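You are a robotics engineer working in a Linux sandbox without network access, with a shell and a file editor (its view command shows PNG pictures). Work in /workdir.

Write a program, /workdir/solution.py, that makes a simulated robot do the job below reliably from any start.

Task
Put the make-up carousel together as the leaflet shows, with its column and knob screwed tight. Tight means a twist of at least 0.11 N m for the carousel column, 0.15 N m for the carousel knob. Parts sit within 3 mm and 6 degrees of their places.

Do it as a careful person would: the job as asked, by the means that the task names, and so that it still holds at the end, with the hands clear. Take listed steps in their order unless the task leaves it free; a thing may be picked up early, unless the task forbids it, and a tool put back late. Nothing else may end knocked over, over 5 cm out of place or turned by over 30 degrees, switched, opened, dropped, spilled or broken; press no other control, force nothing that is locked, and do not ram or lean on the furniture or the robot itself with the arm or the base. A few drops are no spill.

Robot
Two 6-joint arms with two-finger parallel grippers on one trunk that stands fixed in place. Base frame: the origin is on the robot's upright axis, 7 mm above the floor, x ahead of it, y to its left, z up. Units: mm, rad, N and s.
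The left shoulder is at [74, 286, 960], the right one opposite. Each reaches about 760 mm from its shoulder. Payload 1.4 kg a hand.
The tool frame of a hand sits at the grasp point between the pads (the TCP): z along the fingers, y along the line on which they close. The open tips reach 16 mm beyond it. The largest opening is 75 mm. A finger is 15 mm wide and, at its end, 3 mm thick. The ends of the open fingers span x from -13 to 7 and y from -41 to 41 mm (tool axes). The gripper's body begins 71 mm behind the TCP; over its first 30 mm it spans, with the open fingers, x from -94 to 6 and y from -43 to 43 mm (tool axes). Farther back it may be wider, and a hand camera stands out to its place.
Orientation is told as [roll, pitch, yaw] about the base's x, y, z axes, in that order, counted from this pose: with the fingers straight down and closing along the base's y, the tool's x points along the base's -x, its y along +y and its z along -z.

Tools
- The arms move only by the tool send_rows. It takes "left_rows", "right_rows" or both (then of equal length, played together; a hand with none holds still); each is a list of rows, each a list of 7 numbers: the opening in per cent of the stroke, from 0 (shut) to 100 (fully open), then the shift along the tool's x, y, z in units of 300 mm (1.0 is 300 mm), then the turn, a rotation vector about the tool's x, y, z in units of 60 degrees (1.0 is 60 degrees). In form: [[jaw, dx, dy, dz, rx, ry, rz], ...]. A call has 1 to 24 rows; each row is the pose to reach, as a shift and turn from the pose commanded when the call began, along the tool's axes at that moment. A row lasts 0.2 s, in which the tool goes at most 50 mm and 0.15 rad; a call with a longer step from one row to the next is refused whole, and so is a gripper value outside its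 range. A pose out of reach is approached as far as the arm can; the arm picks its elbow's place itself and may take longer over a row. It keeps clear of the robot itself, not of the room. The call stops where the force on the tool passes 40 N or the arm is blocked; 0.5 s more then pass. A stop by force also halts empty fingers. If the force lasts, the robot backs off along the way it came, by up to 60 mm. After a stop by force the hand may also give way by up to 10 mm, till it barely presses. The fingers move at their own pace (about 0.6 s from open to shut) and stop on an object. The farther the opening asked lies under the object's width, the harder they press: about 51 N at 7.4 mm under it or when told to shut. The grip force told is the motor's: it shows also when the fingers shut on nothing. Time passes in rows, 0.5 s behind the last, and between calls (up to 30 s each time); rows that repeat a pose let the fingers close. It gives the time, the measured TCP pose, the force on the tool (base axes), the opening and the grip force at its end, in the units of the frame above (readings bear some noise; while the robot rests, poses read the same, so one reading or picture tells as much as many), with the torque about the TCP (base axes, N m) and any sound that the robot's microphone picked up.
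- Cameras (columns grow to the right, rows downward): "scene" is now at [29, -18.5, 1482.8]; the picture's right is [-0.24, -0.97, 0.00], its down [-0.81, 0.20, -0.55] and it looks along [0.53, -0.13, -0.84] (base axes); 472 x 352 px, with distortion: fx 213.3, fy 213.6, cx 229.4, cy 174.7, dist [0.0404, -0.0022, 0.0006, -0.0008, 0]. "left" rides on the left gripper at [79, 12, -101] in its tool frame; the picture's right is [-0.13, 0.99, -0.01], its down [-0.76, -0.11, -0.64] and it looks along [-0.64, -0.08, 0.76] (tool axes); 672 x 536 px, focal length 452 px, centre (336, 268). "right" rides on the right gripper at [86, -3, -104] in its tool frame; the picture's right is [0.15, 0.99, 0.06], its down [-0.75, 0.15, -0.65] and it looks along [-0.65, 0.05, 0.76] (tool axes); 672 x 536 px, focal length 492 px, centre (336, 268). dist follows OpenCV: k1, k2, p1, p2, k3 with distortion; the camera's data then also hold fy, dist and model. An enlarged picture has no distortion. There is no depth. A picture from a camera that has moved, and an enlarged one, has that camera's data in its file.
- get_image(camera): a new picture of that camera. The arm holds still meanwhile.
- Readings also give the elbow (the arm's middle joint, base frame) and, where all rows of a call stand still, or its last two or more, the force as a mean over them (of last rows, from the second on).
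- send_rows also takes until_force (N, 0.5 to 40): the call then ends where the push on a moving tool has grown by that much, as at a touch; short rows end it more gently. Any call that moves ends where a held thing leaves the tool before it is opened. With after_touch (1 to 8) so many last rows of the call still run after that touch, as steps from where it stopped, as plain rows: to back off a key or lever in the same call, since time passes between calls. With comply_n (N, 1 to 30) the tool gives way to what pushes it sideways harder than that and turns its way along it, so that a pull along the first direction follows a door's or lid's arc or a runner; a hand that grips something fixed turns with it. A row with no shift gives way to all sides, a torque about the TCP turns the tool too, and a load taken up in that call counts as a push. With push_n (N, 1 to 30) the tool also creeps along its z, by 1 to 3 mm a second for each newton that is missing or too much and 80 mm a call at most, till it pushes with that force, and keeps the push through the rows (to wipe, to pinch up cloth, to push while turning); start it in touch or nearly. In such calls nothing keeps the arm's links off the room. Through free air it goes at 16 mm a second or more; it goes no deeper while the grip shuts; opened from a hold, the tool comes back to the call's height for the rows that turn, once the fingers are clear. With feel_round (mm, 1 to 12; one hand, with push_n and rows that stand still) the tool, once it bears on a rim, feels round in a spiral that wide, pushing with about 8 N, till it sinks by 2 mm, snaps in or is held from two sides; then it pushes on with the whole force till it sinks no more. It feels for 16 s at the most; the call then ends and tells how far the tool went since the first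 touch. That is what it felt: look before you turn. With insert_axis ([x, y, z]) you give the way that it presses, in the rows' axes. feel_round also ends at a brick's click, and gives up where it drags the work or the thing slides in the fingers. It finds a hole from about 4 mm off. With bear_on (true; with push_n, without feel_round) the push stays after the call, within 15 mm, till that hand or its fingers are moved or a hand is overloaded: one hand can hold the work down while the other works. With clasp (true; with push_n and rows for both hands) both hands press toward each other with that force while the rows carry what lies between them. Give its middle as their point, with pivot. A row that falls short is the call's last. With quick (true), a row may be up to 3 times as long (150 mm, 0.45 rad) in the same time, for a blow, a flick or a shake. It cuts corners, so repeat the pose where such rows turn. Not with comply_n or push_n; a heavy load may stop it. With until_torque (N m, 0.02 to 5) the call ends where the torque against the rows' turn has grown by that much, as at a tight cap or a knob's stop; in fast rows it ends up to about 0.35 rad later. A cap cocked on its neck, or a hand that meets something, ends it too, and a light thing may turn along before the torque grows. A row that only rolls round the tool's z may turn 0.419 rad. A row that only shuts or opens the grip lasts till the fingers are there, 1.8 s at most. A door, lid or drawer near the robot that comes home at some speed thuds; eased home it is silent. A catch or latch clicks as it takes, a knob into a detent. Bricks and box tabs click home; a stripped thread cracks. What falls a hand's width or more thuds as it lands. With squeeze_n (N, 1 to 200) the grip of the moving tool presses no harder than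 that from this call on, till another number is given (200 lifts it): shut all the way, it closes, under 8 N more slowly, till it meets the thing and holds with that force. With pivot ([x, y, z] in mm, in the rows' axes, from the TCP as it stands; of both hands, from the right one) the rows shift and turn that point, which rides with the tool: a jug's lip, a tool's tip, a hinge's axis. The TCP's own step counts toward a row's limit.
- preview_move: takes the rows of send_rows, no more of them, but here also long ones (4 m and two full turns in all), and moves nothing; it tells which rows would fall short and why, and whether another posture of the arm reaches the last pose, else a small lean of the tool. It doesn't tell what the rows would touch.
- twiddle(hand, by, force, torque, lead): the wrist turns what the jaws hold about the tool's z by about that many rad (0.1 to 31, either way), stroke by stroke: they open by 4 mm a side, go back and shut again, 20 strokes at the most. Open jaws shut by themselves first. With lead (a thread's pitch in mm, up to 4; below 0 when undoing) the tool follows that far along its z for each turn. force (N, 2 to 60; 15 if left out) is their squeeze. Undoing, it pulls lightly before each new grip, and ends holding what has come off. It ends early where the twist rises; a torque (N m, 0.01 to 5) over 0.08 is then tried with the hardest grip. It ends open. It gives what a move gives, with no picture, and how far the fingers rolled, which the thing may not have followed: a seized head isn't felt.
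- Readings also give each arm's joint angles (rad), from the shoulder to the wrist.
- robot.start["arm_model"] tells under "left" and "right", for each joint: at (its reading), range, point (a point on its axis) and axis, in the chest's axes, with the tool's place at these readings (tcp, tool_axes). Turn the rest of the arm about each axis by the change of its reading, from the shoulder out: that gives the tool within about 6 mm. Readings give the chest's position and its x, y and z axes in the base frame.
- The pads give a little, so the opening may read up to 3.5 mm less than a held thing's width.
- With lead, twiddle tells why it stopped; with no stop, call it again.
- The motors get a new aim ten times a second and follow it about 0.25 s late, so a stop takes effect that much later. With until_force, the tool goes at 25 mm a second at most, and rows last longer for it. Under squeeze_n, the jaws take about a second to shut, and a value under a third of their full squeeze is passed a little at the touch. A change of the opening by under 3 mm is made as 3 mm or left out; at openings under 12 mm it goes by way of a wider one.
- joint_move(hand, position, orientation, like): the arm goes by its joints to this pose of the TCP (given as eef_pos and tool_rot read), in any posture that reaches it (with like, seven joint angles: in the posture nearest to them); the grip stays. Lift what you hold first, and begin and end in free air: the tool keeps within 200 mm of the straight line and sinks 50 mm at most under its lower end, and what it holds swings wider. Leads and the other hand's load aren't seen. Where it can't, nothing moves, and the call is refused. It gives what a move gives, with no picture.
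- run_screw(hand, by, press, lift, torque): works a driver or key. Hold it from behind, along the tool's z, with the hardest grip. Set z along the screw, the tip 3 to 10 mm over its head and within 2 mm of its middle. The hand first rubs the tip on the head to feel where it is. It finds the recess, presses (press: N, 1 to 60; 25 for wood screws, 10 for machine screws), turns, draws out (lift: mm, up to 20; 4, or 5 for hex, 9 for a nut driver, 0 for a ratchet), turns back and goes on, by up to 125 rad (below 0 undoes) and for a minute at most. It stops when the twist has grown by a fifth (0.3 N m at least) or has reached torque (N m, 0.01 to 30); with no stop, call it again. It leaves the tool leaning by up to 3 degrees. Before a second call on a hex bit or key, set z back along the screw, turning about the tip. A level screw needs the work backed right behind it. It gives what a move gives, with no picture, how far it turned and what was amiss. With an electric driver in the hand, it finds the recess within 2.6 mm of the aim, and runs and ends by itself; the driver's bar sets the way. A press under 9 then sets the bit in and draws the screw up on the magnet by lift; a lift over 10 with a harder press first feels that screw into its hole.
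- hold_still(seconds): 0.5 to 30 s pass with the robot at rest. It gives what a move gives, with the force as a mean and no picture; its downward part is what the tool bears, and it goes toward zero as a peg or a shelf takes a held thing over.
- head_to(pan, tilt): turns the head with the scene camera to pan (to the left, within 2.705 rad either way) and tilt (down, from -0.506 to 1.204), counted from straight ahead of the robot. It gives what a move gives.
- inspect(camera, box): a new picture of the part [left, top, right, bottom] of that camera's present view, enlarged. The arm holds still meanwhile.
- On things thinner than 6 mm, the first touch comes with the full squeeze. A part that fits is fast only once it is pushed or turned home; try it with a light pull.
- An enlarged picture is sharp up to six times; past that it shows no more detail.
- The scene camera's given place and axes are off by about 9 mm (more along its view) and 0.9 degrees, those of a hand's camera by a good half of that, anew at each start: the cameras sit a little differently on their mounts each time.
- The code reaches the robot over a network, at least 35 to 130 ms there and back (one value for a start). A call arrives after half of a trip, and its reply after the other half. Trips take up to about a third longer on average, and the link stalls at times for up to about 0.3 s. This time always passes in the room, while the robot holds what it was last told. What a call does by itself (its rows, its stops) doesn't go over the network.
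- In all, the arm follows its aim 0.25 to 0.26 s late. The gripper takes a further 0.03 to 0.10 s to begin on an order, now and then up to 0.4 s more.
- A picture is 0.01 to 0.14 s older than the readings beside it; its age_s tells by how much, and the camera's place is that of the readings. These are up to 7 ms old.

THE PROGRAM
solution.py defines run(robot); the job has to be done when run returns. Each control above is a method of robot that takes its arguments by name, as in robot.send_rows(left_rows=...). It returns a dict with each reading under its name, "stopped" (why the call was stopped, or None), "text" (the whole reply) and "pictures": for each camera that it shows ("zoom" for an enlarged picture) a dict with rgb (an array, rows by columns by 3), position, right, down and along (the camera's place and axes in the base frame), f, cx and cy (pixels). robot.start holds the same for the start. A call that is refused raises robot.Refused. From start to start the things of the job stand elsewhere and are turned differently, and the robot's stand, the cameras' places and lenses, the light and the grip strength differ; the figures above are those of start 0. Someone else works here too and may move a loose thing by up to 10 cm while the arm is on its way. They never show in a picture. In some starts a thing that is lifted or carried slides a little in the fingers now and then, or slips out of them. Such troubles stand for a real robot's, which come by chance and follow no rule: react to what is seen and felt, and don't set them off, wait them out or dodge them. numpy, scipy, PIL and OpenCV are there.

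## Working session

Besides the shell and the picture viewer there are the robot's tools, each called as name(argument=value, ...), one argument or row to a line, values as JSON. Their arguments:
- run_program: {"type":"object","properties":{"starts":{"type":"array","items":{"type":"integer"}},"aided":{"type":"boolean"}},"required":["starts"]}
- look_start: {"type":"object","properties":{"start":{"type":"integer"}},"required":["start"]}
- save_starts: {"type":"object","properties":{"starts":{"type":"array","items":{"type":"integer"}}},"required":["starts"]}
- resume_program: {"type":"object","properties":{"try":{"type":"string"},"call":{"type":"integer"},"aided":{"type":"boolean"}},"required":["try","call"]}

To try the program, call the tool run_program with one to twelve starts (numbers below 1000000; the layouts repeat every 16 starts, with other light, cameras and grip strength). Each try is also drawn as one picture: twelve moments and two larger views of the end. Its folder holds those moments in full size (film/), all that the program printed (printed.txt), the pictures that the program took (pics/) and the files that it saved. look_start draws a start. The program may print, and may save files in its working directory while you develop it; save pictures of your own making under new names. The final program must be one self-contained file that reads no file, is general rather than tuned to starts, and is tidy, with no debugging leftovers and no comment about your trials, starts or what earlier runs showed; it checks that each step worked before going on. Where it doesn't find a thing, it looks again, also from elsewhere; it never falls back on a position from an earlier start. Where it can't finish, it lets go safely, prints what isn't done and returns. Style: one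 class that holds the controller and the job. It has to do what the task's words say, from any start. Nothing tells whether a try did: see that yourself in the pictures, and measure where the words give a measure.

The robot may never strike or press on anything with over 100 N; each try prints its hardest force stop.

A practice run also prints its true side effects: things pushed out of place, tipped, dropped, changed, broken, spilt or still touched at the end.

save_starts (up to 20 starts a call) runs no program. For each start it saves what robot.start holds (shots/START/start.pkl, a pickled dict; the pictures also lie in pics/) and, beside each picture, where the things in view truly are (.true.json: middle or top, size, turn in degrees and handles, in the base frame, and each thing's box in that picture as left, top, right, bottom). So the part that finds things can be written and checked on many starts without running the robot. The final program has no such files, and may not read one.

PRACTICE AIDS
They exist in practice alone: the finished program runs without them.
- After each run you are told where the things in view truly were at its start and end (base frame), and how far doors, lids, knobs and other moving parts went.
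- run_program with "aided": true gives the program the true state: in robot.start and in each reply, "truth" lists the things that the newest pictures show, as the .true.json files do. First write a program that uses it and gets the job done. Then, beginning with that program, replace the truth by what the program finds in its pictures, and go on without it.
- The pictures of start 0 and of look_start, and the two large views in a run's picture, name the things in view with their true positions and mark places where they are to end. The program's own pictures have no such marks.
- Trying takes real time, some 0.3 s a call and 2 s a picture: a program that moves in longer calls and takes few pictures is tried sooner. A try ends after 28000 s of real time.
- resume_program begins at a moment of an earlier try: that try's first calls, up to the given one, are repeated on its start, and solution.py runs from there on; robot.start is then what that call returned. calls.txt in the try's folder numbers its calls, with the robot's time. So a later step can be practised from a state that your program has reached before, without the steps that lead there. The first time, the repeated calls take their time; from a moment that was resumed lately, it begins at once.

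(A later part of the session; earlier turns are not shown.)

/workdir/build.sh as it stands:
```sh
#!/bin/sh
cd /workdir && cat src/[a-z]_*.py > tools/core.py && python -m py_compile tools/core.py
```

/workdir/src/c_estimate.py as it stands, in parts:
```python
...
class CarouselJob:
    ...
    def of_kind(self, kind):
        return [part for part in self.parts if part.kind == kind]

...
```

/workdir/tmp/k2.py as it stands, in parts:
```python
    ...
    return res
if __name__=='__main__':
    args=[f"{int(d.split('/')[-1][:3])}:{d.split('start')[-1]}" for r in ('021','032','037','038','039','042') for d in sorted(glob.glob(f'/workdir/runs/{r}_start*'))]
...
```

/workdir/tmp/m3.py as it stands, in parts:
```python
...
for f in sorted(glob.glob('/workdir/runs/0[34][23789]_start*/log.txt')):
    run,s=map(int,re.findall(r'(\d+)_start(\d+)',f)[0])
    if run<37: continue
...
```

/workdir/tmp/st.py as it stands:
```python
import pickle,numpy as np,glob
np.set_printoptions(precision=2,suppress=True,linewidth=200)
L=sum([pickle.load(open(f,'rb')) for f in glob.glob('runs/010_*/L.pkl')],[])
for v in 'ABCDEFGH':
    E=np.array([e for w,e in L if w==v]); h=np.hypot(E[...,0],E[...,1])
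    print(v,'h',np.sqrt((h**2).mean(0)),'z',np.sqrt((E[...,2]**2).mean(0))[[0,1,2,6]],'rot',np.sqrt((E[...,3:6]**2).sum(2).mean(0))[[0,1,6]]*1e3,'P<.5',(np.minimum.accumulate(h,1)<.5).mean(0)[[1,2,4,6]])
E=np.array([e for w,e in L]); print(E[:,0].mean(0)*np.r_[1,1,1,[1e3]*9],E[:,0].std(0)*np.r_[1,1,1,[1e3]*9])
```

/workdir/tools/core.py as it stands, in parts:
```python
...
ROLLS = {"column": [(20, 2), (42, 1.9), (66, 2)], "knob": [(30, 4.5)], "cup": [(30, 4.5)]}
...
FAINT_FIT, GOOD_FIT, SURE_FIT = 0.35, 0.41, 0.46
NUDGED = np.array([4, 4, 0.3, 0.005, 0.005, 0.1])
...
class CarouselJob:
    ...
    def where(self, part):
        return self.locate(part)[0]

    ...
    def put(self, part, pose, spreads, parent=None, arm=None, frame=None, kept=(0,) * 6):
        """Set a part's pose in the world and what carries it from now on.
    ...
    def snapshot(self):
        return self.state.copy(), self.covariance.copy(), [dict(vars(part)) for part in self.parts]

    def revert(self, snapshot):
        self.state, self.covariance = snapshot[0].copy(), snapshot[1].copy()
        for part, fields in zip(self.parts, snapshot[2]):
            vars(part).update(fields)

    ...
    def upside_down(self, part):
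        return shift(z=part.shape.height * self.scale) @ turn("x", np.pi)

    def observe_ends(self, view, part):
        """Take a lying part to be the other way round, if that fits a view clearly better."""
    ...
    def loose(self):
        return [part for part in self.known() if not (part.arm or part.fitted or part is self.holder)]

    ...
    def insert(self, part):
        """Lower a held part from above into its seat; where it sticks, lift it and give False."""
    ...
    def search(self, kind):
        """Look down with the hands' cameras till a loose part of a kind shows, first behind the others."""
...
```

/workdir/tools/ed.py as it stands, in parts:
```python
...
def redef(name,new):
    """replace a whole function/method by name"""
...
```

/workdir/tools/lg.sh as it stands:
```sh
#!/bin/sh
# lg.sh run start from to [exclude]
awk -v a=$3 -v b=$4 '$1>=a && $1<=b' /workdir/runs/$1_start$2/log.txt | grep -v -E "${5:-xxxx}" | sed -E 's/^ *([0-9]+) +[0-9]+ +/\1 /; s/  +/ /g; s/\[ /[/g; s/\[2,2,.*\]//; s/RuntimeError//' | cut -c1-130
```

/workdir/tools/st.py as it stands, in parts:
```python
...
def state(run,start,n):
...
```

```bash
cd /workdir && sed -n 250,721p src/c_estimate.py
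```

```text
        # Seen edge on, a plate tells little of how it lies within its own plane.
        blur[[0, 2, 4]] *= 1 + 1.5 / max(facing, 0.08) ** 2
        blur *= 10 if part is self.holder else 1
        if sighted:
            across = np.c_[np.cross(unit(inverse(seen)[:3, 3]), np.eye(3)), np.zeros((3, 4))]
            spread = np.linalg.inv(np.linalg.inv(spread) + across.T @ across / 3 ** 2)
        fit = fit_outline(view, lambda at: self.visible_edges(view, part, pose, at),
                          seen, spread, self.random)
        if fit:
            fit.slopes, fit.blur, fit.facing = slopes, blur, facing
        return fit

    def surprise(self, fit):
        """The square of how far a fit would move the estimate, in standard deviations."""
        spread = self.spread(fit.slopes, fit.blur)
        pull = np.linalg.solve(np.eye(7) + fit.information @ spread, fit.pull)
        return pull @ spread @ pull

    def freedom(self, part):
        """What moves if a part does so unnoticed: the body, its spreads and their frame."""
        if part.arm:
            return part, SLIPPED, self.hand(part.arm)
        if not part.fitted:
            return part, NUDGED, None
        wide = (self.lower, self.upper) if self.lower.fitted else (self.foot,)
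        return self.foot, NUDGED * (part in wide), None

    def observe(self, view, part):
        """Look for a part where it is expected, then as far off as it may have moved.

        True if it is there, False if it isn't, None if the view can't tell.
        """
        fit = self.fit(view, part)
        if not fit or len(fit.edges) < np.clip(len(part.shape.edges) / 5, 35, 90):
            return None
        edge_on = fit.facing < 0.15
        if edge_on and (fit.score < GOOD_FIT or self.surprise(fit) > 16):
            return None
        shaded = part.kind == "divider" and self.upper.fitted
        if shaded and FAINT_FIT < fit.score < GOOD_FIT:
            return None
        body, spreads, frame = self.freedom(part)
        if fit.score < SURE_FIT + 0.05 and spreads.any() and not edge_on:
            before = self.covariance.copy()
            self.loosen(body, spreads, frame)
            second = self.fit(view, part)
            self.covariance = before
            if second and second.score > fit.score + 0.05 and len(second.edges) >= 35:
                fit = second
        if fit.score < GOOD_FIT or (self.surprise(fit) > 25 and not spreads.any()):
            return False
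        for share in (0.1, 0.3, 1, 3):
            if self.surprise(fit) > 16:
                self.loosen(body, spreads * share, frame)
                if view.arm:
                    self.unsettle(view.arm, 1)
        self.update(fit)
        return True

    def look(self, view, parts=None):
        """Observe the parts in a view, the clearest first, and note which were seen."""
        camera = inverse(self.locate_camera(view)[0])

        def clearness(part):
            pose = self.where(part)
            edges = self.visible_edges(view, part, pose, camera @ pose)
            return len(edges) * (part.kind != "divider")

        parts = sorted(parts or self.known(), key=clearness, reverse=True)
        before, outcomes = self.snapshot(), []
        # A false first match makes the others fail, so then another part goes first.
        for first in range(3):
            self.revert(before)
            for part in parts[first:] + parts[:first]:
                part.seen = self.observe(view, part)
            seen = [part.seen for part in parts]
            outcomes.append((seen.count(True) - seen.count(False), self.snapshot()))
            if seen.count(False) <= max(seen.count(True) / 3, 1):
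                break
        self.revert(max(outcomes, key=lambda outcome: outcome[0])[1])

    def snapshot(self):
        return self.state.copy(), self.covariance.copy(), [dict(vars(part)) for part in self.parts]

    def revert(self, snapshot):
        self.state, self.covariance = snapshot[0].copy(), snapshot[1].copy()
        for part, fields in zip(self.parts, snapshot[2]):
            vars(part).update(fields)

    def unsettle(self, arm, amount):
        """Allow for more of the tool's twist that its readings don't show."""
        self.covariance[arm.drift_slot, arm.drift_slot] += np.diag(amount * DRIFT) ** 2

    def observe_fingers(self, view):
        """Learn how a hand's camera sits from the outline of its own fingers."""
        arm = view.arm
        mount = arm.mount @ motion(self.state[arm.mount_slot])
        edges = []
        for side in (1, -1):
            pad_shows = side * mount[1, 3] < arm.opening / 2 - 8
            for corners in [FINGER_OUTSIDE] + [FINGER_BACK] * int(pad_shows):
                corners = (corners + (0, arm.opening / 2, 0)) * (1, side, 1)
                edges += [segment_edge(a, b, 2) for a, b in zip(corners, corners[1:])]
        edges = np.vstack(edges)
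        slopes = np.zeros((7, len(self.state)))
        slopes[:6, arm.mount_slot] = -adjoint(mount)
        blur = np.array([0.2, 0.1, 0.2, 0.005, 0.005, 0.005, 0.004])
        fit = fit_outline(
            view, lambda seen: edges[in_picture(view, project(view, apply(seen, edges[:, :3])), 45)],
            inverse(mount), self.spread(slopes, blur), self.random)
        if not fit or fit.score < GOOD_FIT:
            return False
        fit.slopes, fit.blur = slopes, blur
        self.update(fit)
        return True

    def enlarged(self, bearing, focal):
        """An enlarged picture of the head camera, round a bearing (right, down)."""
        lens = self.lens
        size = np.array(lens["rgb"].shape[1::-1])
        square = np.dot(bearing, bearing)
        k1, k2 = lens.get("dist", (0, 0))[:2]
        middle = (lens["cx"], lens["cy"]) + (1 + k1 * square + k2 * square ** 2) * lens["f"] * bearing
        half = size / 2 * lens["f"] / focal
        middle = np.clip(middle, half, size - half)
        box = np.r_[middle - half, middle + half].round(2).tolist()
        return self.robot.inspect(camera="scene", box=box)["pictures"]["zoom"]

    def head_view(self, point):
        """A close view of a point from the head."""
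        local = inverse(self.locate_camera(self.overview)[0])[:3] @ np.r_[point, 1]
        return self.view_from(self.enlarged(local[:2] / local[2], 1300))

    def table_view(self):
        """A sharp view of the whole table, pieced together from enlarged pictures."""
        focal, size = 850, np.array([1340, 670])
        whole = np.zeros((*size[::-1], 3), np.uint8)
        for bearing in itertools.product((-0.52, 0.52, 0), (-0.1925, 0.1925)):
            tile = self.enlarged(np.array(bearing), focal)
            ratio = focal / tile["f"]
            offset = size / 2 - 0.5 - ratio * (np.array([tile["cx"], tile["cy"]]) - 0.5)
            cv2.warpAffine(np.asarray(tile["rgb"], np.uint8), np.c_[np.eye(2) * ratio, offset],
                           size.tolist(), whole, borderMode=cv2.BORDER_TRANSPARENT)
        return self.view_from(dict(tile, rgb=whole, f=focal, cx=size[0] / 2, cy=size[1] / 2))

    # ------------------------------------------------------------ finding

    def view_colours(self, view):
        """The colour masks of a view of the table."""
        x, y = grid(np.arange(420, 740, 4), np.arange(-500, 200, 4))
        pixels = project(view, apply(inverse(self.locate_camera(view)[0]), np.c_[x, y, 0 * x]))
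        pixels = np.r_[pixels[in_picture(view, pixels)], [view.size / 3]]
        return colour_masks(table_tints(view.image, pixels))

    def map_table(self, view):
        """Map how far each spot lies from the table's rim and from foreign things."""
        pixels = project(view, apply(inverse(self.locate_camera(view)[0]), MAP_POINTS))
        colours = self.view_colours(view)
        bare, lit = (sample(colours[colour], pixels) > 0.5 for colour in ("table", "lit"))
        spots = cv2.findNonZero(np.uint8(largest_patch(lit)))
        if spots is None:
            raise RuntimeError("the table is not to be seen")
        table = cv2.fillConvexPoly(np.zeros(bare.shape, np.uint8), cv2.convexHull(spots), 1)
        self.table_room = depth_in(table) - depth_in(1 - table)
        foreign = table & ~bare & (sample(self.unexplained(view), pixels) > 0.5)
        _, labels, sizes, _ = cv2.connectedComponentsWithStats(
            cv2.morphologyEx(foreign, cv2.MORPH_OPEN, np.ones((3, 3))))
        foreign = (labels > 0) & (sizes[labels, cv2.CC_STAT_AREA] > 50)
        self.free_room = depth_in(~foreign)

    def rest_poses(self, part, way):
        """Poses of a part that rests on the table in a way; propped up, it has its middle at the origin."""
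        shape, yaws = part.shape, spins(36)
        centred = shift(z=-shape.height * self.scale / 2)
        if way == PROPPED:
            flat = shape.height < shape.radius
            tilts = np.radians([0, 12, 24, 36] if flat else [0, 20, 40, 60, 75, 90, 110])
            return (spins(24)[:, None] @ turn("x", tilts) @ centred).reshape(-1, 4, 4)
        if part.kind == "divider":
            if way == USUAL:
                return spins(72)[:36] @ shift(z=8 * self.scale)
            leans = turn("x", np.radians([0, 20, 40, 60, 75, 90])) @ turn("y", [0.2, 0, 0, 0, 0, 0])
            heights = shift(z=self.scale * np.array([31, 31, 28, 23, 16, 8]))
            return (yaws[:, None] @ heights @ leans @ centred).reshape(-1, 4, 4)
        if (shape.colour, way) == ("gold", USUAL) or (part.kind, way) == ("cup", TOPPLED):
            return yaws @ shift(z=shape.radius * self.scale) @ turn("y", 90 * DEG) @ centred
        return np.eye(4)[None]

    def likely_poses(self, view, part, rests, colours, fresh):
        """The places on the table where a part's colour and outline match best."""
        camera = inverse(self.locate_camera(view)[0])
        coloured = colours[part.shape.colour]
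        density, grown = cv2.blur(coloured * fresh, (25, 25)), cv2.dilate(coloured, np.ones((3, 3)))
        border = edge_directions(cv2.merge([cv2.GaussianBlur(30 * coloured, (0, 0), 1)] * 3))
        view = Record(**{**vars(view),
                         "fields": {0: (edge_field(view, 0) + border) * fresh[..., None]}})
        dx, dy = grid(*[np.arange(-51, 52, 3.0)] * 2)
        height = (rests[0] @ (0, 0, part.shape.height * 0.8, 1))[2]
        poses, scores = [np.zeros((0, 4, 4))], [[]]
        for x, y in zip(*grid(np.arange(290, 900, 105), np.arange(-680, 640, 105))):
            spots = np.c_[x + dx, y + dy, height + 0 * dx]
            near = sample(density, project(view, apply(camera, spots))[None])[0] > 0.06
            near &= on_map(self.table_room, spots) > -40 * self.mishaps
            near &= self.reach_to(spots).min(0) < 790
            for rest in rests if near.any() else ():
                eye = inverse(camera @ shift(x, y) @ rest)[:3, 3] / self.scale
                edges = outline(part.shape, eye, part.shape.fold <= 2)
                edges = thinned(edges[~hidden_by_part(part.shape, edges[:, :3], eye, -0.4)], 48)
                placed = shift(x + dx[near], y + dy[near]) @ rest
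                points = apply(camera @ placed, coloured_points(part.shape, eye)[:20] * self.scale)
                covered = sample(grown, project(view, points)).mean(1)
                match = edge_match(view, edges * self.scale, camera @ placed, 1.5)
                match *= np.minimum(covered / (0.8 if part.kind == "divider" else 0.25), 1) ** 2
                best = np.argsort(-match)[:40]
                poses.append(placed[best])
                scores.append(match[best])
        poses = np.vstack(poses)[np.argsort(-np.concatenate(scores))]
        return spaced(poses, 11, 8 + COUNTS.get(part.kind, 0))

    def silhouettes(self, view, parts, margin=1):
        """A mask of the pixels that show one of the parts, with a margin of so many more."""
        camera = inverse(self.locate_camera(view)[0])
        mask = np.zeros(view.image.shape[:2], np.float32)
        for part in parts:
            for piece in part.shape.pieces:
                points = apply(camera @ self.where(part), piece * self.scale)
                if points[:, 2].min() > 20:
                    hull = cv2.convexHull(project(view, points).round().astype(np.int32))
                    cv2.fillConvexPoly(mask, hull, 1)
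        return cv2.dilate(mask, np.ones((2 * margin + 1,) * 2))

    def unexplained(self, view, ignored=()):
        return 1 - self.silhouettes(view, [part for part in self.known() if part not in ignored])

    def supports(self, part, way):
        """The parts on which another may rest in a way."""
        if way != PROPPED:
            return [self.holder] * (part.kind == "divider")
        return [other for other in (self.lower, self.upper, self.foot)[:3 - self.lower.fitted]
                if other.pose is not None and other is not part and not other.arm]

    def let_fall(self, view, part, pose):
        """A pose, moved along the line of sight till the part meets the table or another part."""
        points = apply(pose, part.shape.inside * self.scale)
        steps = np.outer(np.arange(-60, 90, 2), unit(points.mean(0) - self.locate_camera(view)[0][:3, 3]))
        moved = (points + steps[:, None]).reshape(-1, 3)
        gaps = np.min([moved[:, 2]] + [self.distance(other, moved) for other in self.known()], 0)
        meets = (gaps.reshape(len(steps), -1) < 1).sum(1) > 2
        return shift(*steps[(meets[1:] > meets[:-1]).argmax()]) @ pose

    def sightings(self, view, part, way, colours):
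        """The poses in which a view may show a part that rests in a way."""
        rests, supports = self.rest_poses(part, way), self.supports(part, way)
        fresh = self.unexplained(view, supports)
        if way != PROPPED:
            return self.likely_poses(view, part, rests, colours, fresh)
        return [self.let_fall(view, part, pose) for support in supports
                for pose in self.likely_poses(view, part, shift(z=self.middle(support)[2] + 10) @ rests,
                                              colours, fresh * self.silhouettes(view, [support], 20))]

    def likeness(self, view, part, seen, colours):
        """How much of a part, so seen, has its colour; 0 if it or the table round it looks wrong."""
        def share(colour, points):
            return sample(colours[colour], project(view, apply(seen, points))[None]).mean()

        shape = part.shape
        covered = share(shape.colour, coloured_points(shape, inverse(seen)[:3, 3]) * self.scale)
        if part.kind == "divider" and (
                covered < 0.55 or share("plum", shape.edges[:, :3] * 1.25 - 6 * UP) > 0.8
                or share("pink", shape.inside) > share("plum", shape.inside) + 0.5):
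            return 0
        if shape.colour == "gold" and share("black", shape.inside) > max(covered / 2, 0.2):
            return 0
        # Only its stud tells one end of the column from the other.
        if part is self.column and share("table", circle_edge(6, 102)[:, :3] * self.scale) > 0.85:
            return 0
        if part.way == PROPPED:
            return covered * (covered > 0.45)
        around = apply(inverse(self.where(part)) @ shift(*self.middle(part)[:2]),
                       circle_edge(max(shape.radius, shape.height / 2) + 22, 0)[:, :3])
        return covered * (covered > 0.2 and share("table", around) > 0.2)

    def overlaps(self, part):
        """Whether a part, where it is thought to be, would run into another."""
        points = apply(self.where(part), part.shape.inside * self.scale)
        least = 6 if part.kind == "divider" and part.upright else -0.5 if part.upright else -2
        return any(self.distance(other, points).min() < least
                   for other in self.known() if other not in (part, self.holder))

    def distance(self, part, points):
        """Signed distance of points in the world from a part."""
        local = apply(inverse(self.where(part)), points) / self.scale
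        return distance_to(part.shape, local) * self.scale

    def doubts(self, part):
        """How often such a part was thought to be where this one is, to no avail."""
        return sum(kind == part.kind and length(point - self.middle(part)) < 25
                   for kind, point in self.mistakes)

    def try_out(self, view, part, way, pose, colours):
        """Fit a lost part that may rest at a pose in a way; None unless the view bears that out."""
        plate = part.kind == "divider"
        askew = way == PROPPED or (plate and way == TOPPLED)
        lean = 0.03 if part.kind in ("divider", "knob", "column") or way != USUAL else 0.001
        resting = (8, 0.15, 0.15) if askew else (20 * lean, lean, lean)
        least = SURE_FIT + 0.06 if askew else GOOD_FIT if plate else SURE_FIT
        fresh = self.unexplained(view, self.supports(part, way))
        part.way, part.marked, part.upright = way, part.shape.fold <= 2 and not askew, 0 if askew else np.inf
        self.put(part, pose, (3 + 3 * askew, 3, *resting, 4 * lean))
        fit = (way == PROPPED or not self.overlaps(part)) and self.fit(view, part, sighted=True)
        likeness = fit and self.likeness(view, part, fit.pose, colours)
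        if likeness and not askew and part in (self.ring, self.column, self.knob):
            fit.score += 0.15 * (min(likeness, 0.75) - 0.5)
        good = (likeness and fit.score > least and fit.facing > 0.3 * askew and len(fit.edges) > 35 * askew
                and sample(fresh, project(view, apply(fit.pose, part.shape.inside))[None]).mean() > 0.1)
        doubts, part.pose = self.doubts(part), None
        if not good:
            return None
        unclear = plate or fit.score < SURE_FIT + 0.12
        part.doubted = way != USUAL or doubts > 0 or (self.prepared and unclear)
        fit.guess, fit.spreads = (way, pose), (200, 200, *resting, 20 * lean)
        fit.merit = (fit.score - 0.3 - 0.05 * (way == PROPPED)) * np.sqrt(len(fit.edges)) / (1 + 9 * doubts)
        return fit

    def find(self, view, kind, ways, earlier=()):
        """Search a view of the table for the lost parts of one kind that rest in one of the ways."""
        lost = [part for part in self.of_kind(kind) if part.pose is None]
        if not lost:
            return
        colours, wanted = self.view_colours(view), len(lost)
        guesses = [(way, pose) for way in ways for pose in self.sightings(view, lost[0], way, colours)]
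        fits = [self.try_out(view, lost[0], *guess, colours) for guess in (*earlier, *guesses)]
        fits = sorted(filter(None, fits), key=lambda fit: -fit.merit)
        for first in fits:
            fit = (lost and first.score > fits[0].score - 0.1
                   and self.try_out(view, lost[0], *first.guess, colours))
            if fit:
                part = lost.pop(0)
                self.put(part, fit.guess[1], fit.spreads)
                self.update(fit)
                if part.shape.fold > 2:
                    self.observe_turn(view, part)
        if len(lost) < wanted:
            self.find(view, kind, ways, [fit.guess for fit in fits])

    def find_all(self, view):
        """Search a view for the lost parts; after every other mishap, also where they may have fallen."""
        fallen = self.prepared and self.mishaps % 2
        for kind in SEARCH_ORDER:
            if kind != "divider":
                self.find(view, kind, (USUAL, TOPPLED, PROPPED)[:1 + self.prepared + fallen])
                continue
            if fallen:
                self.find(view, kind, (TOPPLED, PROPPED))
            self.find(view, kind, [USUAL])
            if view is self.overview:
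                self.find_holder(view)
        for kind in SEARCH_ORDER:
            self.find(view, kind, [TOPPLED])

    def forget_missing(self, view):
        """Give up the places of the loose parts that a view of the table doesn't bear out."""
        camera, colours = inverse(self.locate_camera(view)[0]), self.view_colours(view)
        for part in self.loose():
            if part.seen and part.kind == "divider" and not part.parent:
                part.seen = bool(self.likeness(view, part, camera @ self.where(part), colours))
            if part.seen is False:
                self.lose(part)

    def find_carousel(self, view):
        """See anew where the carousel stands and how its tiers are turned."""
        base = self.lower if self.lower.fitted else self.foot
        if base.fitted and base.seen is False:
            now, colours = self.where(base), self.view_colours(view)
            rests = shift(*-now[:2, 3]) @ now[None]
            for pose in self.likely_poses(view, base, rests, colours, 1 - self.silhouettes(view, []))[:1]:
                self.put(self.foot, pose @ inverse(now) @ self.foot.pose, NUDGED)
            self.look(view)
        for tier, kind in ((self.lower, "divider"), (self.upper, "cup")):
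            if tier.fitted:
                self.find_turn(view, tier, [part for part in self.of_kind(kind) if part.fitted])

    def find_turn(self, view, tier, parts):
        """See anew how a tier is turned: by its marks while they lie open, and by the parts on it."""
        def match(pose):
            tier.pose = pose
            return sum((fit.score - 0.2) * np.sqrt(len(fit.edges))
                       for fit in (self.fit(view, part) for part in parts) if fit)

        covered = self.upper.fitted and len(parts) > 0
        if not covered:
            self.observe_turn(view, tier)
        seen = [part.seen for part in parts]
        if seen.count(False) > covered * seen.count(True) / 2:
            period = 360 / len(parts) if len(parts) == tier.shape.fold else 360
            angles = wrap(np.arange(0, period, 5 if covered else 60), period)
            self.loosen(tier, (0, 0, 0, 0, 0, 0.03 * covered))
            tier.pose = max(tier.pose @ turn("z", angles * DEG), key=match)
            self.look(view, [part for part in self.known() if part.fitted])

    def find_holder(self, view):
        """Search for the holder under the dividers that stand in it."""
        poses = np.array([self.where(part) for part in self.known() if self.in_holder(part)])
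        if self.holder.seen or len(poses) < 3:
            return
        self.lose(self.holder)
        camera, shape = inverse(self.locate_camera(view)[0]), self.holder.shape
        guess = (shift(*np.median(poses[:, :2, 3], 0))
                 @ turn("z", np.angle(-np.exp(2j * heading(poses)).sum()) / 2))
        x, y, yaw = grid(np.arange(-50, 51, 2), np.arange(-26, 27, 2), np.arange(-14, 15, 1.5) * DEG)
        poses = guess @ turn("z", yaw) @ shift(x, y)
        eye = inverse(camera @ guess)[:3, 3] / self.scale
        edges = shape.edges[~hidden_by_part(shape, shape.edges[:, :3], eye, -0.4)]
        masked = Record(**{**vars(view),
                           "fields": {0: edge_field(view, 0) * self.unexplained(view)[..., None]}})
        poses = poses[np.argsort(-edge_match(masked, edges * self.scale, camera @ poses, 1.5))]
        fits = []
        for pose in spaced(poses, 6, 8):
            self.put(self.holder, pose, (2, 2, 0.02, 0.001, 0.001, 0.02))
            fits.append((self.fit(view, self.holder, sighted=True), pose))
        fit, pose = max(fits, key=lambda pair: pair[0].score if pair[0] else 0)
        self.put(self.holder, pose, (30, 30, 0.02, 0.001, 0.001, 0.2))
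        if fit and fit.score > GOOD_FIT:
            self.update(fit)

    def upside_down(self, part):
        return shift(z=part.shape.height * self.scale) @ turn("x", np.pi)

    def observe_ends(self, view, part):
        """Take a lying part to be the other way round, if that fits a view clearly better."""
        if part.kind not in ROLLS or part not in self.loose() or abs(self.where(part)[2, 2]) > 0.3:
            return
        before, outcomes = self.snapshot(), []
        for lead, way in ((0.04, np.eye(4)), (0, self.upside_down(part))):
            self.put(part, self.where(part) @ way, NUDGED, kept=(1,) * 6)
            fit = self.fit(view, part)
            outcomes.append((lead + (fit.score if fit else 0), before if lead else self.snapshot()))
            self.revert(before)
        score, outcome = max(outcomes, key=lambda outcome: outcome[0])
        if score > SURE_FIT:
            self.revert(outcome)

    def observe_top(self, view, part):
        """Weigh up which long edge of a divider has the round corners, and take that as its top."""
        pose, marks = self.where(part), part.shape.edges[:part.shape.marks] * self.scale
        seen = inverse(self.locate_camera(view)[0]) @ pose
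        over = self.upside_down(part)
        for sign, way in ((1, np.eye(4)), (-1, over)):
            shown = marks[self.in_sight(view, part, pose @ way, seen @ way, marks[:, :3])]
            if len(shown):
                part.upright += sign * len(shown) * (edge_match(view, shown, seen[None] @ way, 0.7)[0] - 0.1)
        if part.upright < 0:
            part.upright *= -1
            self.put(part, pose @ over, np.zeros(6), part.parent, part.arm, kept=(1,) * 6)

    def observe_turn(self, view, part):
        """Find how a tier is turned, from scratch, by its ribs or seats."""
        pose, shape = self.where(part), part.shape
        seen = inverse(self.locate_camera(view)[0]) @ pose
        fine = turn("z", np.arange(-5, 5, 0.5) * DEG)
        turns, scores = [], []
        for coarse in turn("z", (np.arange(0, 360 / shape.fold, 10) + 5 - 180 / shape.fold) * DEG):
            marks = shape.edges[:shape.marks] * self.scale
            marks = marks[self.in_sight(view, part, pose @ coarse, seen @ coarse, marks[:, :3])]
            if len(marks) > 12:
                turns += list(coarse @ fine)
                scores += list(edge_match(view, marks, seen @ coarse @ fine, 0.7))
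        if turns:
            part.marked = True
            self.put(part, pose @ turns[np.argmax(scores)], (0.5, 0.5, 0, 0, 0, 0.02),
                     part.parent, part.arm, pose, kept=(1, 1, 1, 1, 1, 0))
        return self.observe(view, part)
```

```bash
cd /workdir && cat tools/st.py && cat tools/dev.py | head -150 && sed -n 130,250p src/c_estimate.py
```

```text
import sys; sys.path.insert(0,'/workdir/tools')
from off import *
import glob
def state(run,start,n):
    d,v,parts=pickle.load(open(f'/workdir/runs/{run:03d}_start{start}/v{n:04d}.pkl','rb'))
    j=CarouselJob.__new__(CarouselJob)
    cps=sorted(int(f.split('cp')[-1][:-4]) for f in glob.glob(f'/workdir/runs/{run:03d}_start{start}/cp*.pkl'))
    if cps: vars(j).update(pickle.load(open(f'/workdir/runs/{run:03d}_start{start}/cp{([c for c in cps if c<=n] or cps[:1])[-1]}.pkl','rb'))[1])
    j.mistakes=[]; vars(j).update(d); v.image=cv2.imdecode(v.image,1).astype(np.float32)
    for p in j.parts: p.shape=SHAPES[p.kind]; p.way=getattr(p,'way',0)
    if v.size[0]>1000: j.overview=v
    return j,v
def tw(T): return np.r_[T[:3,3],turn_vector(T)/DEG].round(1)
def truth(j,*kinds):
    return [(NAMES.get(t['name'],t['name'])[:3],t['centre'],t.get('yaw'),t.get('tilt')) for t in j.truth or [] if NAMES.get(t['name']) in kinds]
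def cp(run,start,word):
    """the job at the last checkpoint whose line holds word"""
    d=f'/workdir/runs/{run:03d}_start{start}'; L=[l for l in open(d+'/log.txt') if 'CHECKPOINT' in l and word in l]
    if not L: return None
    j=CarouselJob.__new__(CarouselJob); j.n,v=pickle.load(open(f'{d}/cp{int(L[-1].split()[0])}.pkl','rb')); j.mistakes=[]; vars(j).update(v); j.mishaps=0
    for p in j.parts:
        p.shape=SHAPES[p.kind]; p.style=STYLES.get(p.kind,[0])[0]; p.doubted=getattr(p,'doubted',False)
    return j
_cp=cp
def cp(run,start,word):
    j=_cp(run,start,word)
    if j and not hasattr(j,'reserved') and j.spot is not None: j.reserved=np.r_[j.spot,94*j.scale+10][None]
    return j
"""development wrapper: logging, overlays, checkpoints"""
import os; os.environ['OMP_NUM_THREADS']=os.environ['OPENBLAS_NUM_THREADS']='1'
import re,sys,pickle,time,traceback,functools; sys.path.insert(0,'/workdir/tools')
from off import *
def tw(T): return np.r_[T[:3,3],turn_vector(T)/DEG].round(1)
def show(a):
    if isinstance(a,Record): return getattr(a,'kind',None) or getattr(a,'name','view')
    if isinstance(a,np.ndarray): return str(a[:3,3].round(1)) if a.shape==(4,4) else str(a.round(1)) if a.size<7 else '#%d'%len(a)
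    if isinstance(a,float): return '%.2f'%a
    if isinstance(a,(list,tuple)): return '['+','.join(map(show,a))+']'
    return str(a)[:30]
class Proxy:
    def __init__(s,robot,n=0): s._r=robot; s.start=robot.start; s.Refused=robot.Refused; s.n=n; s.truth=robot.start.get('truth')
    def __getattr__(s,name):
        def f(**kw):
            s.n+=1; r=getattr(s._r,name)(**kw)
            if r.get('pictures') and 'truth' in r: s.truth=r['truth']
            return r
        return f
class Dev(CarouselJob):
    depth=0
    def log(s,*a): print(f"{s.robot.n:4d} {s.reply['time_s']:4.0f}"+' '*s.depth,*a,file=open('log.txt','a'))
    def checkpoint(s,name):
        d={k:v for k,v in vars(s).items() if k not in('robot','depth','fits')}
        if d['overview']: d['overview']=Record(**{**vars(s.overview),'image':None,'fields':{}})
        pickle.dump((s.robot.n,d),open(f'cp{s.robot.n}.pkl','wb')); s.log('CHECKPOINT',name)
    @classmethod
    def restore(cls,robot,path):
        s=cls.__new__(cls); n,d=pickle.load(open(path,'rb')); vars(s).update(d)
        if robot: s.robot=Proxy(robot,n)
        return s
    def fit(s,view,part,*a,**k):
        f=super().fit(view,part,*a,**k); part.last=max(getattr(part,'last',(0,0)),(f.score,len(f.edges)) if f else (0,0)); return f
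    def look(s,view,parts=None):
        ps=parts or s.known(); before=[p.pose.copy() for p in ps]; h=view.arm and s.hand(view.arm)
        for p in ps: p.last=(0,0)
        if KEEP:
            d={k:v for k,v in vars(s).items() if k not in('robot','depth','overview','lens','table_room','free_room')}; d['truth']=s.robot.truth
            v=Record(**{**vars(view),'image':cv2.imencode('.jpg',view.image.round().astype(np.uint8),[1,97])[1],'fields':{}})
            pickle.dump((d,v,parts),open(f'v{s.robot.n:04d}.pkl','wb'))
        super().look(view,parts)
        t=''
        for p,b in zip(ps,before):
            if p.seen is not None or p.arm:
                d=inverse(b)@p.pose; t+=f" {p.kind[:3]}{'*' if p.arm else ''}{'' if p.seen else '?' if p.seen is None else '!'}{p.last[0]*100:.0f}"
                if length(d[:3,3])>1.2 or length(turn_vector(d))>.03: t+=f"({length(d[:3,3]):.1f},{length(turn_vector(d))/DEG:.0f}d)"
        s.log('look',view.arm.name[0]+' %.1f'%length((s.hand(view.arm)-h)[:3,3]) if view.arm else 'H',t)
        cv2.imwrite(f'o{s.robot.n:04d}.jpg',overlay(s,view,sc=1.5)[...,::-1])
    def settle(s,arm,pose,*a,**k):
        n=s.robot.n; super().settle(arm,pose,*a,**k); H=s.hand(arm)
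        s.log('settled',s.robot.n-n,(H-pose)[:3,3].round(1),'%.1fd'%(length(turn_vector(H@inverse(pose)))/DEG),'lag',(arm.aim-arm.read)[:3,3].round(0),'room %.2f'%joint_room(arm.joints))
    def set_jaw(s,arm,*a,**k):
        super().set_jaw(arm,*a,**k)
        if arm.jaw==0: s.log('jaw',arm.opening,s.reply[arm.name+'_grip_force'])
    def move(s,arm,pose,*a,**k):
        super().move(arm,pose,*a,**k)
        if sys._getframe(1).f_code.co_name=='pick': s.log('lift',(s.hand(arm)-pose)[:3,3].round(1))
    def note(s,reply):
        super().note(reply)
        t=reply.get('text','')
        for l in t.split('\n'):
            if re.search('out of reach|sound|heard|crack|thud|click|blocked',l) and hasattr(s.robot,'n'):
                s.log('TEXT',l[:420])
                if 'reach' in l or 'blocked' in l: s.log('JOINTS',*[a.joints.round(2) for a in s.arms])
KEEP=True
def traced(name):
    g=getattr(Dev,name)
    def f(s,*a,**k):
        s.log(name,*map(show,a)); s.depth+=1; t=time.process_time()
        try: return g(s,*a,**k)
        except Exception as e:
            if not getattr(e,'told',0): s.log('RAISE',repr(e)[:250]); e.told=1
            raise
        finally: s.depth-=1
    f.__name__=name; setattr(Dev,name,f)
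for n in 'survey calibrate take pick reach_for bring_over let_go set_down set_aside place_foot lay_on tow screw recover search wiggle check_seat run_down insert withdraw examine present hand_over align check_work give_up'.split():
    if hasattr(Dev,n): traced(n)
def _off(s,part):
    r=CarouselJob.offset(s,part)
    if sys._getframe(1).f_code.co_name in('insert','lay_on','sits','on_stud'): s.log('offset',sys._getframe(1).f_code.co_name,tw(r))
    return r
Dev.offset=_off
def _lower(s,part,height,*a):
    r=CarouselJob.lower_to(s,part,height,*a)
    if part.kind!='divider' or not r: s.log('lowered %.1f'%height,r,tw(CarouselJob.offset(s,part))[:5],(part.arm.aim-part.arm.read)[:3,3].round())
    return r
Dev.lower_to=_lower
def _sweep(s,arm,poses,**k):
    CarouselJob.sweep(s,arm,poses,**k); s.log('sweep',len(poses),s.reply[arm.name+'_wrist_torque'][2],s.reply[arm.name+'_grip_force'],(s.hand(arm)-poses[-1])[:3,3].round(),s.reply['stopped'] or '')
Dev.sweep=_sweep
def _persist(s,step,*a):
    r=CarouselJob.persist(s,step,*a); s.checkpoint('%s %s %s cpu %.0f'%(step.__name__,a,r,time.process_time())); return r
Dev.persist=_persist
def main(robot,cp=None):
    s=Dev.restore(robot,cp) if cp else Dev(Proxy(robot))
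    core.print=lambda *a: s.log('PRINT',*a)
    try: s.run()
    except Exception: s.log('CRASH',traceback.format_exc())

def resume(robot):
    import glob
    """resume from the checkpoint named in /workdir/tmp/resume.txt whose time matches"""
    best=None
    for f in open('/workdir/tmp/resume.txt').read().split():
        d=pickle.load(open(f,'rb'))[1]; e=abs(d['reply']['time_s']-robot.start['time_s'])+length(np.subtract(d['reply']['right_eef_pos'],robot.start['right_eef_pos']))*10
        if best is None or e<best[0]: best=(e,f)
    main(robot,best[1])

# staged drops: /workdir/tmp/stage.json {start: [[kind, nth carry of that kind, dx, dy], ...]}
import json
try: STAGE=json.load(open('/workdir/tmp/stage.json')).get(os.getcwd().split('start')[-1].split('_')[0],[])
except Exception: STAGE=[]
def _insert(s,part):
    arm=part.arm; s.carried=getattr(s,'carried',{}); n=s.carried[part.kind]=s.carried.get(part.kind,0)+1
    for kind,nth,dx,dy in STAGE:
        if (kind,nth)==(part.kind,n):
            s.move(arm,shift(dx,dy)@s.hand(arm))
            s.log('STAGED drop',kind,s.middle(part).round())
            arm.jaw=min(arm.opening+20,STROKE); s.play(arm,[arm.aim]*2)
            s.move(arm,shift(z=30)@s.hand(arm)); arm.jaw=0; s.play(arm,[arm.aim])
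            s.log('RAISE staged drop of',kind); e=RuntimeError('staged drop'); e.told=1; raise e
    return _ins(s,part)
_ins=Dev.insert; Dev.insert=_insert
def _find(s,view,kind,ways,*a):
    lost=[p for p in s.of_kind(kind) if p.pose is None]; t=time.process_time(); CarouselJob.find(s,view,kind,ways,*a)
    if s.prepared and lost and not a and (2 in ways or lost[0].pose is not None): s.log('found',kind,list(ways),'%.0fs'%(time.process_time()-t),*[(p.way,s.middle(p).round().tolist(),round(float(s.where(p)[2,2]),2),bool(p.doubted)) for p in lost if p.pose is not None])
Dev.find=_find
    def where(self, part):
        return self.locate(part)[0]

    def hand(self, arm):
        return self.locate_hand(arm)[0]

    def loosen(self, part, spreads, frame=None):
        """Allow for a motion of the part, given in a frame (level axes if none)."""
        pose = self.where(part)
        frame = shift(*self.middle(part)) if frame is None else frame
        root = adjoint(inverse(pose) @ frame) * spreads
        self.covariance[part.slot, part.slot] += root @ root.T

    def middle(self, part):
        return self.where(part)[:3] @ (0, 0, part.shape.height * self.scale / 2, 1)

    def put(self, part, pose, spreads, parent=None, arm=None, frame=None, kept=(0,) * 6):
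        """Set a part's pose in the world and what carries it from now on.

        What is known of the twist components that are marked in kept is carried
        over. These and the new spreads are in the frame (level axes if none).
        """
        slopes = self.locate(part)[1] if any(kept) else 0
        part.parent, part.arm = parent, arm
        carrier, carrier_slopes = self.locate_carrier(part)
        part.pose = inverse(carrier) @ pose
        frame = shift(*self.middle(part)) if frame is None else frame
        rows = ((adjoint(inverse(pose) @ frame) * kept) @ adjoint(inverse(frame))
                @ (slopes - carrier_slopes))
        self.covariance[part.slot] = rows @ self.covariance
        self.covariance[:, part.slot] = self.covariance @ rows.T
        self.loosen(part, spreads, frame)

    def spread(self, slopes, blur):
        return slopes @ self.covariance @ slopes.T + np.diag(blur ** 2)

    def update(self, fit):
        """Take a fitted outline into the estimate."""
        cross = self.covariance @ fit.slopes.T
        gain = cross @ np.linalg.inv(np.eye(7) + fit.information @ self.spread(fit.slopes, fit.blur))
        self.state += gain @ fit.pull
        self.covariance -= gain @ fit.information @ cross.T
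        self.covariance = (self.covariance + self.covariance.T) / 2
        for part in self.known():
            part.pose = part.pose @ motion(self.state[part.slot])
            self.state[part.slot] = 0

    def known(self):
        return [part for part in self.parts if part.pose is not None]

    def of_kind(self, kind):
        return [part for part in self.parts if part.kind == kind]

    def lose(self, part):
        part.pose = part.parent = part.arm = part.seen = None
        part.fitted = part.tight = False

    def in_holder(self, part):
        return part.kind == "divider" and not (part.arm or part.parent) and part.pose[2, 2] > 0.93

    def robot_balls(self, arm):
        """Balls that fill an arm and its hand, in the world."""
        return np.r_[move_balls(self.hand(arm), hand_balls(arm.opening, arm.mount[:3, 3])),
                     move_balls(self.floor()[0], arm_balls(arm.frames))]

    # ------------------------------------------------------------ seeing

    def view_from(self, picture, arm=None):
        """A view, with what stands in the way of sight at this moment."""
        view = make_view(picture, arm)
        if arm:
            self.note_pose(arm, view.given @ inverse(arm.mount))
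        view.balls = move_balls(inverse(self.locate_camera(view)[0]),
                                np.vstack([self.robot_balls(each) for each in self.arms]))
        return view

    def hand_view(self, arm):
        return self.view_from(self.robot.get_image(camera=arm.name)["pictures"][arm.name], arm)

    def in_sight(self, view, part, pose, seen, points):
        """Which points of a part can be seen; pose is in the world, seen in the camera."""
        local = apply(seen, points)
        shown = in_picture(view, project(view, local)) & (local[:, 2] > 40)
        if not shown.any():
            return shown
        eye = inverse(seen)[:3, 3]
        shown &= ~hidden_by_part(part.shape, points / self.scale, eye / self.scale, -0.4)
        shown &= ~hidden_by_balls(view.balls, local, np.zeros(3))
        line = unit(local.mean(0))
        size = length(local - local.mean(0)).max()
        for other in self.known():
            if other is part:
                continue
            frame = inverse(pose) @ self.where(other)
            middle = (seen @ frame)[:3] @ (0, 0, other.shape.height / 2, 1)
            reach = size + 1.1 * np.hypot(other.shape.radius, other.shape.height / 2)
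            if length(middle - line * (middle @ line)) < reach:
                both = apply(inverse(frame), np.r_[points, [eye]]) / self.scale
                shown &= ~hidden_by_part(other.shape, both[:-1], both[-1], 0)
        return shown

    def visible_edges(self, view, part, pose, seen):
        edges = outline(part.shape, inverse(seen)[:3, 3] / self.scale, part.marked) * self.scale
        if self.in_holder(part):
            edges = edges[edges[:, 2] > 12]
        return edges[self.in_sight(view, part, pose, seen, edges[:, :3])]

    def fit(self, view, part, sighted=False):
        """Fit a part's outline near where it is expected; None if it isn't in sight.

        A part that was just sighted in this view keeps to its place in it.
        """
        camera, camera_slopes = self.locate_camera(view)
        pose, slopes = self.locate(part)
        seen = inverse(camera) @ pose
        slopes = np.r_[adjoint(inverse(pose)) @ (slopes - camera_slopes),
                       np.eye(1, len(self.state), SCALE) / self.scale]
        blur = 0.1 * np.r_[1, 1, 1, np.full(4, 1 / part.shape.radius)]
        spread = 1.5 * self.spread(slopes, 4 * blur)
        facing = abs(unit(inverse(seen)[:3, 3])[1]) if part.kind == "divider" else np.inf
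        # Seen edge on, a plate tells little of how it lies within its own plane.
```

```bash
cd /workdir && cat tools/ed.py && python - <<'E'
import sys; sys.path.insert(0,'tools')
from ed import *
redef('observe_ends','''    def observe_ends(self, view, part):
        """Take a lying part to be the other way round, if that fits a view clearly better."""
        if part.kind not in ROLLS or part not in self.loose() or abs(self.where(part)[2, 2]) > 0.3:
            return
        before, scores = self.snapshot(), []
        for way in (np.eye(4), self.upside_down(part)):
            self.revert(before)
            self.put(part, self.where(part) @ way, NUDGED, kept=(1,) * 6)
            fit = self.fit(view, part)
            scores.append(fit.score if fit else 0)
        if scores[1] < max(scores[0] + 0.04, SURE_FIT):
            self.revert(before)
''')
E
./build.sh; grep -n "ROLLS\|^TOWS\|^NUDGED\|_FIT =" -A0 tools/core.py | head; sh tools/lg.sh 43 123 0 2000 | grep -n -A3 "reach_for .* knob" | head -30
```

```text
"""tiny edit helper: sub(file, old, new)"""
import glob
def sub(old,new,count=1):
    hits=[f for f in glob.glob('/workdir/src/[a-z]_*.py') if old in open(f).read()]
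    assert len(hits)==1,(len(hits),old[:80])
    s=open(hits[0]).read(); assert count==0 or s.count(old)==count,(s.count(old),old[:80])
    open(hits[0],'w').write(s.replace(old,new))
def redef(name,new):
    """replace a whole function/method by name"""
    import re
    for f in glob.glob('/workdir/src/[a-z]_*.py'):
        L=open(f).read().split('\n')
        for i,l in enumerate(L):
            m=re.match(r'( *)def '+name+r'\(',l)
            if m and len(m.group(1))<=4:
                ind=len(m.group(1)); j=i+1
                while j<len(L) and (not L[j].strip() or len(L[j])-len(L[j].lstrip())>ind): j+=1
                if new.strip():
                    while not L[j-1].strip(): j-=1
                L[i:j]=new.strip('\n').split('\n') if new.strip() else []
                open(f,'w').write('\n'.join(L)); return
    raise KeyError(name)
549:TOWS = {
--
558:ROLLS = {"column": [(20, 2), (42, 1.9), (66, 2)], "knob": [(30, 4.5)], "cup": [(30, 4.5)]}
--
826:FAINT_FIT, GOOD_FIT, SURE_FIT = 0.35, 0.41, 0.46
827:NUDGED = np.array([4, 4, 0.3, 0.005, 0.005, 0.1])
--
1500:        if part.kind not in ROLLS or part not in self.loose() or abs(self.where(part)[2, 2]) > 0.3:
--
2000:        for z, cost in ROLLS.get(part.kind, ()) if abs(pose[2, 2]) < 0.3 else ():awk: fatal: cannot open file `/workdir/runs/43_start123/log.txt' for reading: No such file or directory
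```

```bash
cd /workdir && cat > tmp/n1.py <<'E'
import sys; sys.path.insert(0,'/workdir/tools')
from st import *
import re,os
from multiprocessing import Pool
def cases():
    for d in sorted(glob.glob('/workdir/runs/04[0-3]_start*')+glob.glob('/workdir/runs/03[7-9]_start*')):
        if not os.path.exists(d+'/log.txt'): continue
        run,start=map(int,re.findall(r'(\d+)_start(\d+)',d)[0]); cur=None
        for l in open(d+'/log.txt'):
            m=re.search(r'reach_for \w+ (knob|column|cup)',l)
            if m: cur=[m.group(1),2]
            elif 'reach_for' in l: cur=None
            elif cur and re.search(r' look [lr] ',l):
                yield run,start,int(l.split()[0]),cur[0]; cur[1]-=1
                if not cur[1]: cur=None
def job(c):
    run,start,n,kind=c
    try: j,v=state(run,start,n)
    except Exception as e: return None
    out=[]
    for p in j.of_kind(kind):
        if p.pose is None or p not in j.loose() or abs(j.where(p)[2,2])>.3: continue
        before=j.snapshot(); sc=[]
        for way in (np.eye(4),j.upside_down(p)):
            j.revert(before); j.put(p,j.where(p)@way,NUDGED,kept=(1,)*6); f=j.fit(v,p); sc.append((round(f.score,2),len(f.edges)) if f else (0,0))
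        out.append((c,sc))
    return out
if __name__=='__main__':
    C=list(cases()); print(len(C))
    R=[r for rr in Pool(2).map(job,C) if rr for r in rr]
    pickle.dump(R,open('tmp/n1.pkl','wb'))
    for kind in ('knob','column','cup'):
        d=np.array([s[0][0]-s[1][0] for c,s in R if c[3]==kind])
        if len(d): print(kind,len(d),np.percentile(d,[0,2,5,10,25,50,75]).round(2))
    for c,s in R:
        if s[0][0]-s[1][0]<0.0: print(c,s)
E
time python tmp/n1.py 2>&1 | tail -50
```

```text
1335
knob 299 [-0.02  0.06  0.1   0.12  0.18  0.28  0.35]
column 272 [0.02 0.05 0.05 0.07 0.09 0.12 0.21]
cup 22 [-0.11 -0.1  -0.08 -0.07  0.    0.    0.01]
(37, 1027, 952, 'cup') [(np.float64(0.39), 96), (np.float64(0.4), 84)]
(42, 110, 772, 'knob') [(np.float64(0.03), 123), (np.float64(0.05), 89)]
(42, 110, 1150, 'cup') [(np.float64(0.3), 114), (np.float64(0.35), 104)]
(42, 110, 1156, 'cup') [(np.float64(0.26), 157), (np.float64(0.33), 119)]
(43, 127, 932, 'cup') [(np.float64(0.59), 127), (np.float64(0.67), 104)]
(43, 127, 935, 'cup') [(np.float64(0.5), 156), (np.float64(0.61), 119)]
real	0m32.172s
user	0m46.762s
sys	0m7.520s
```

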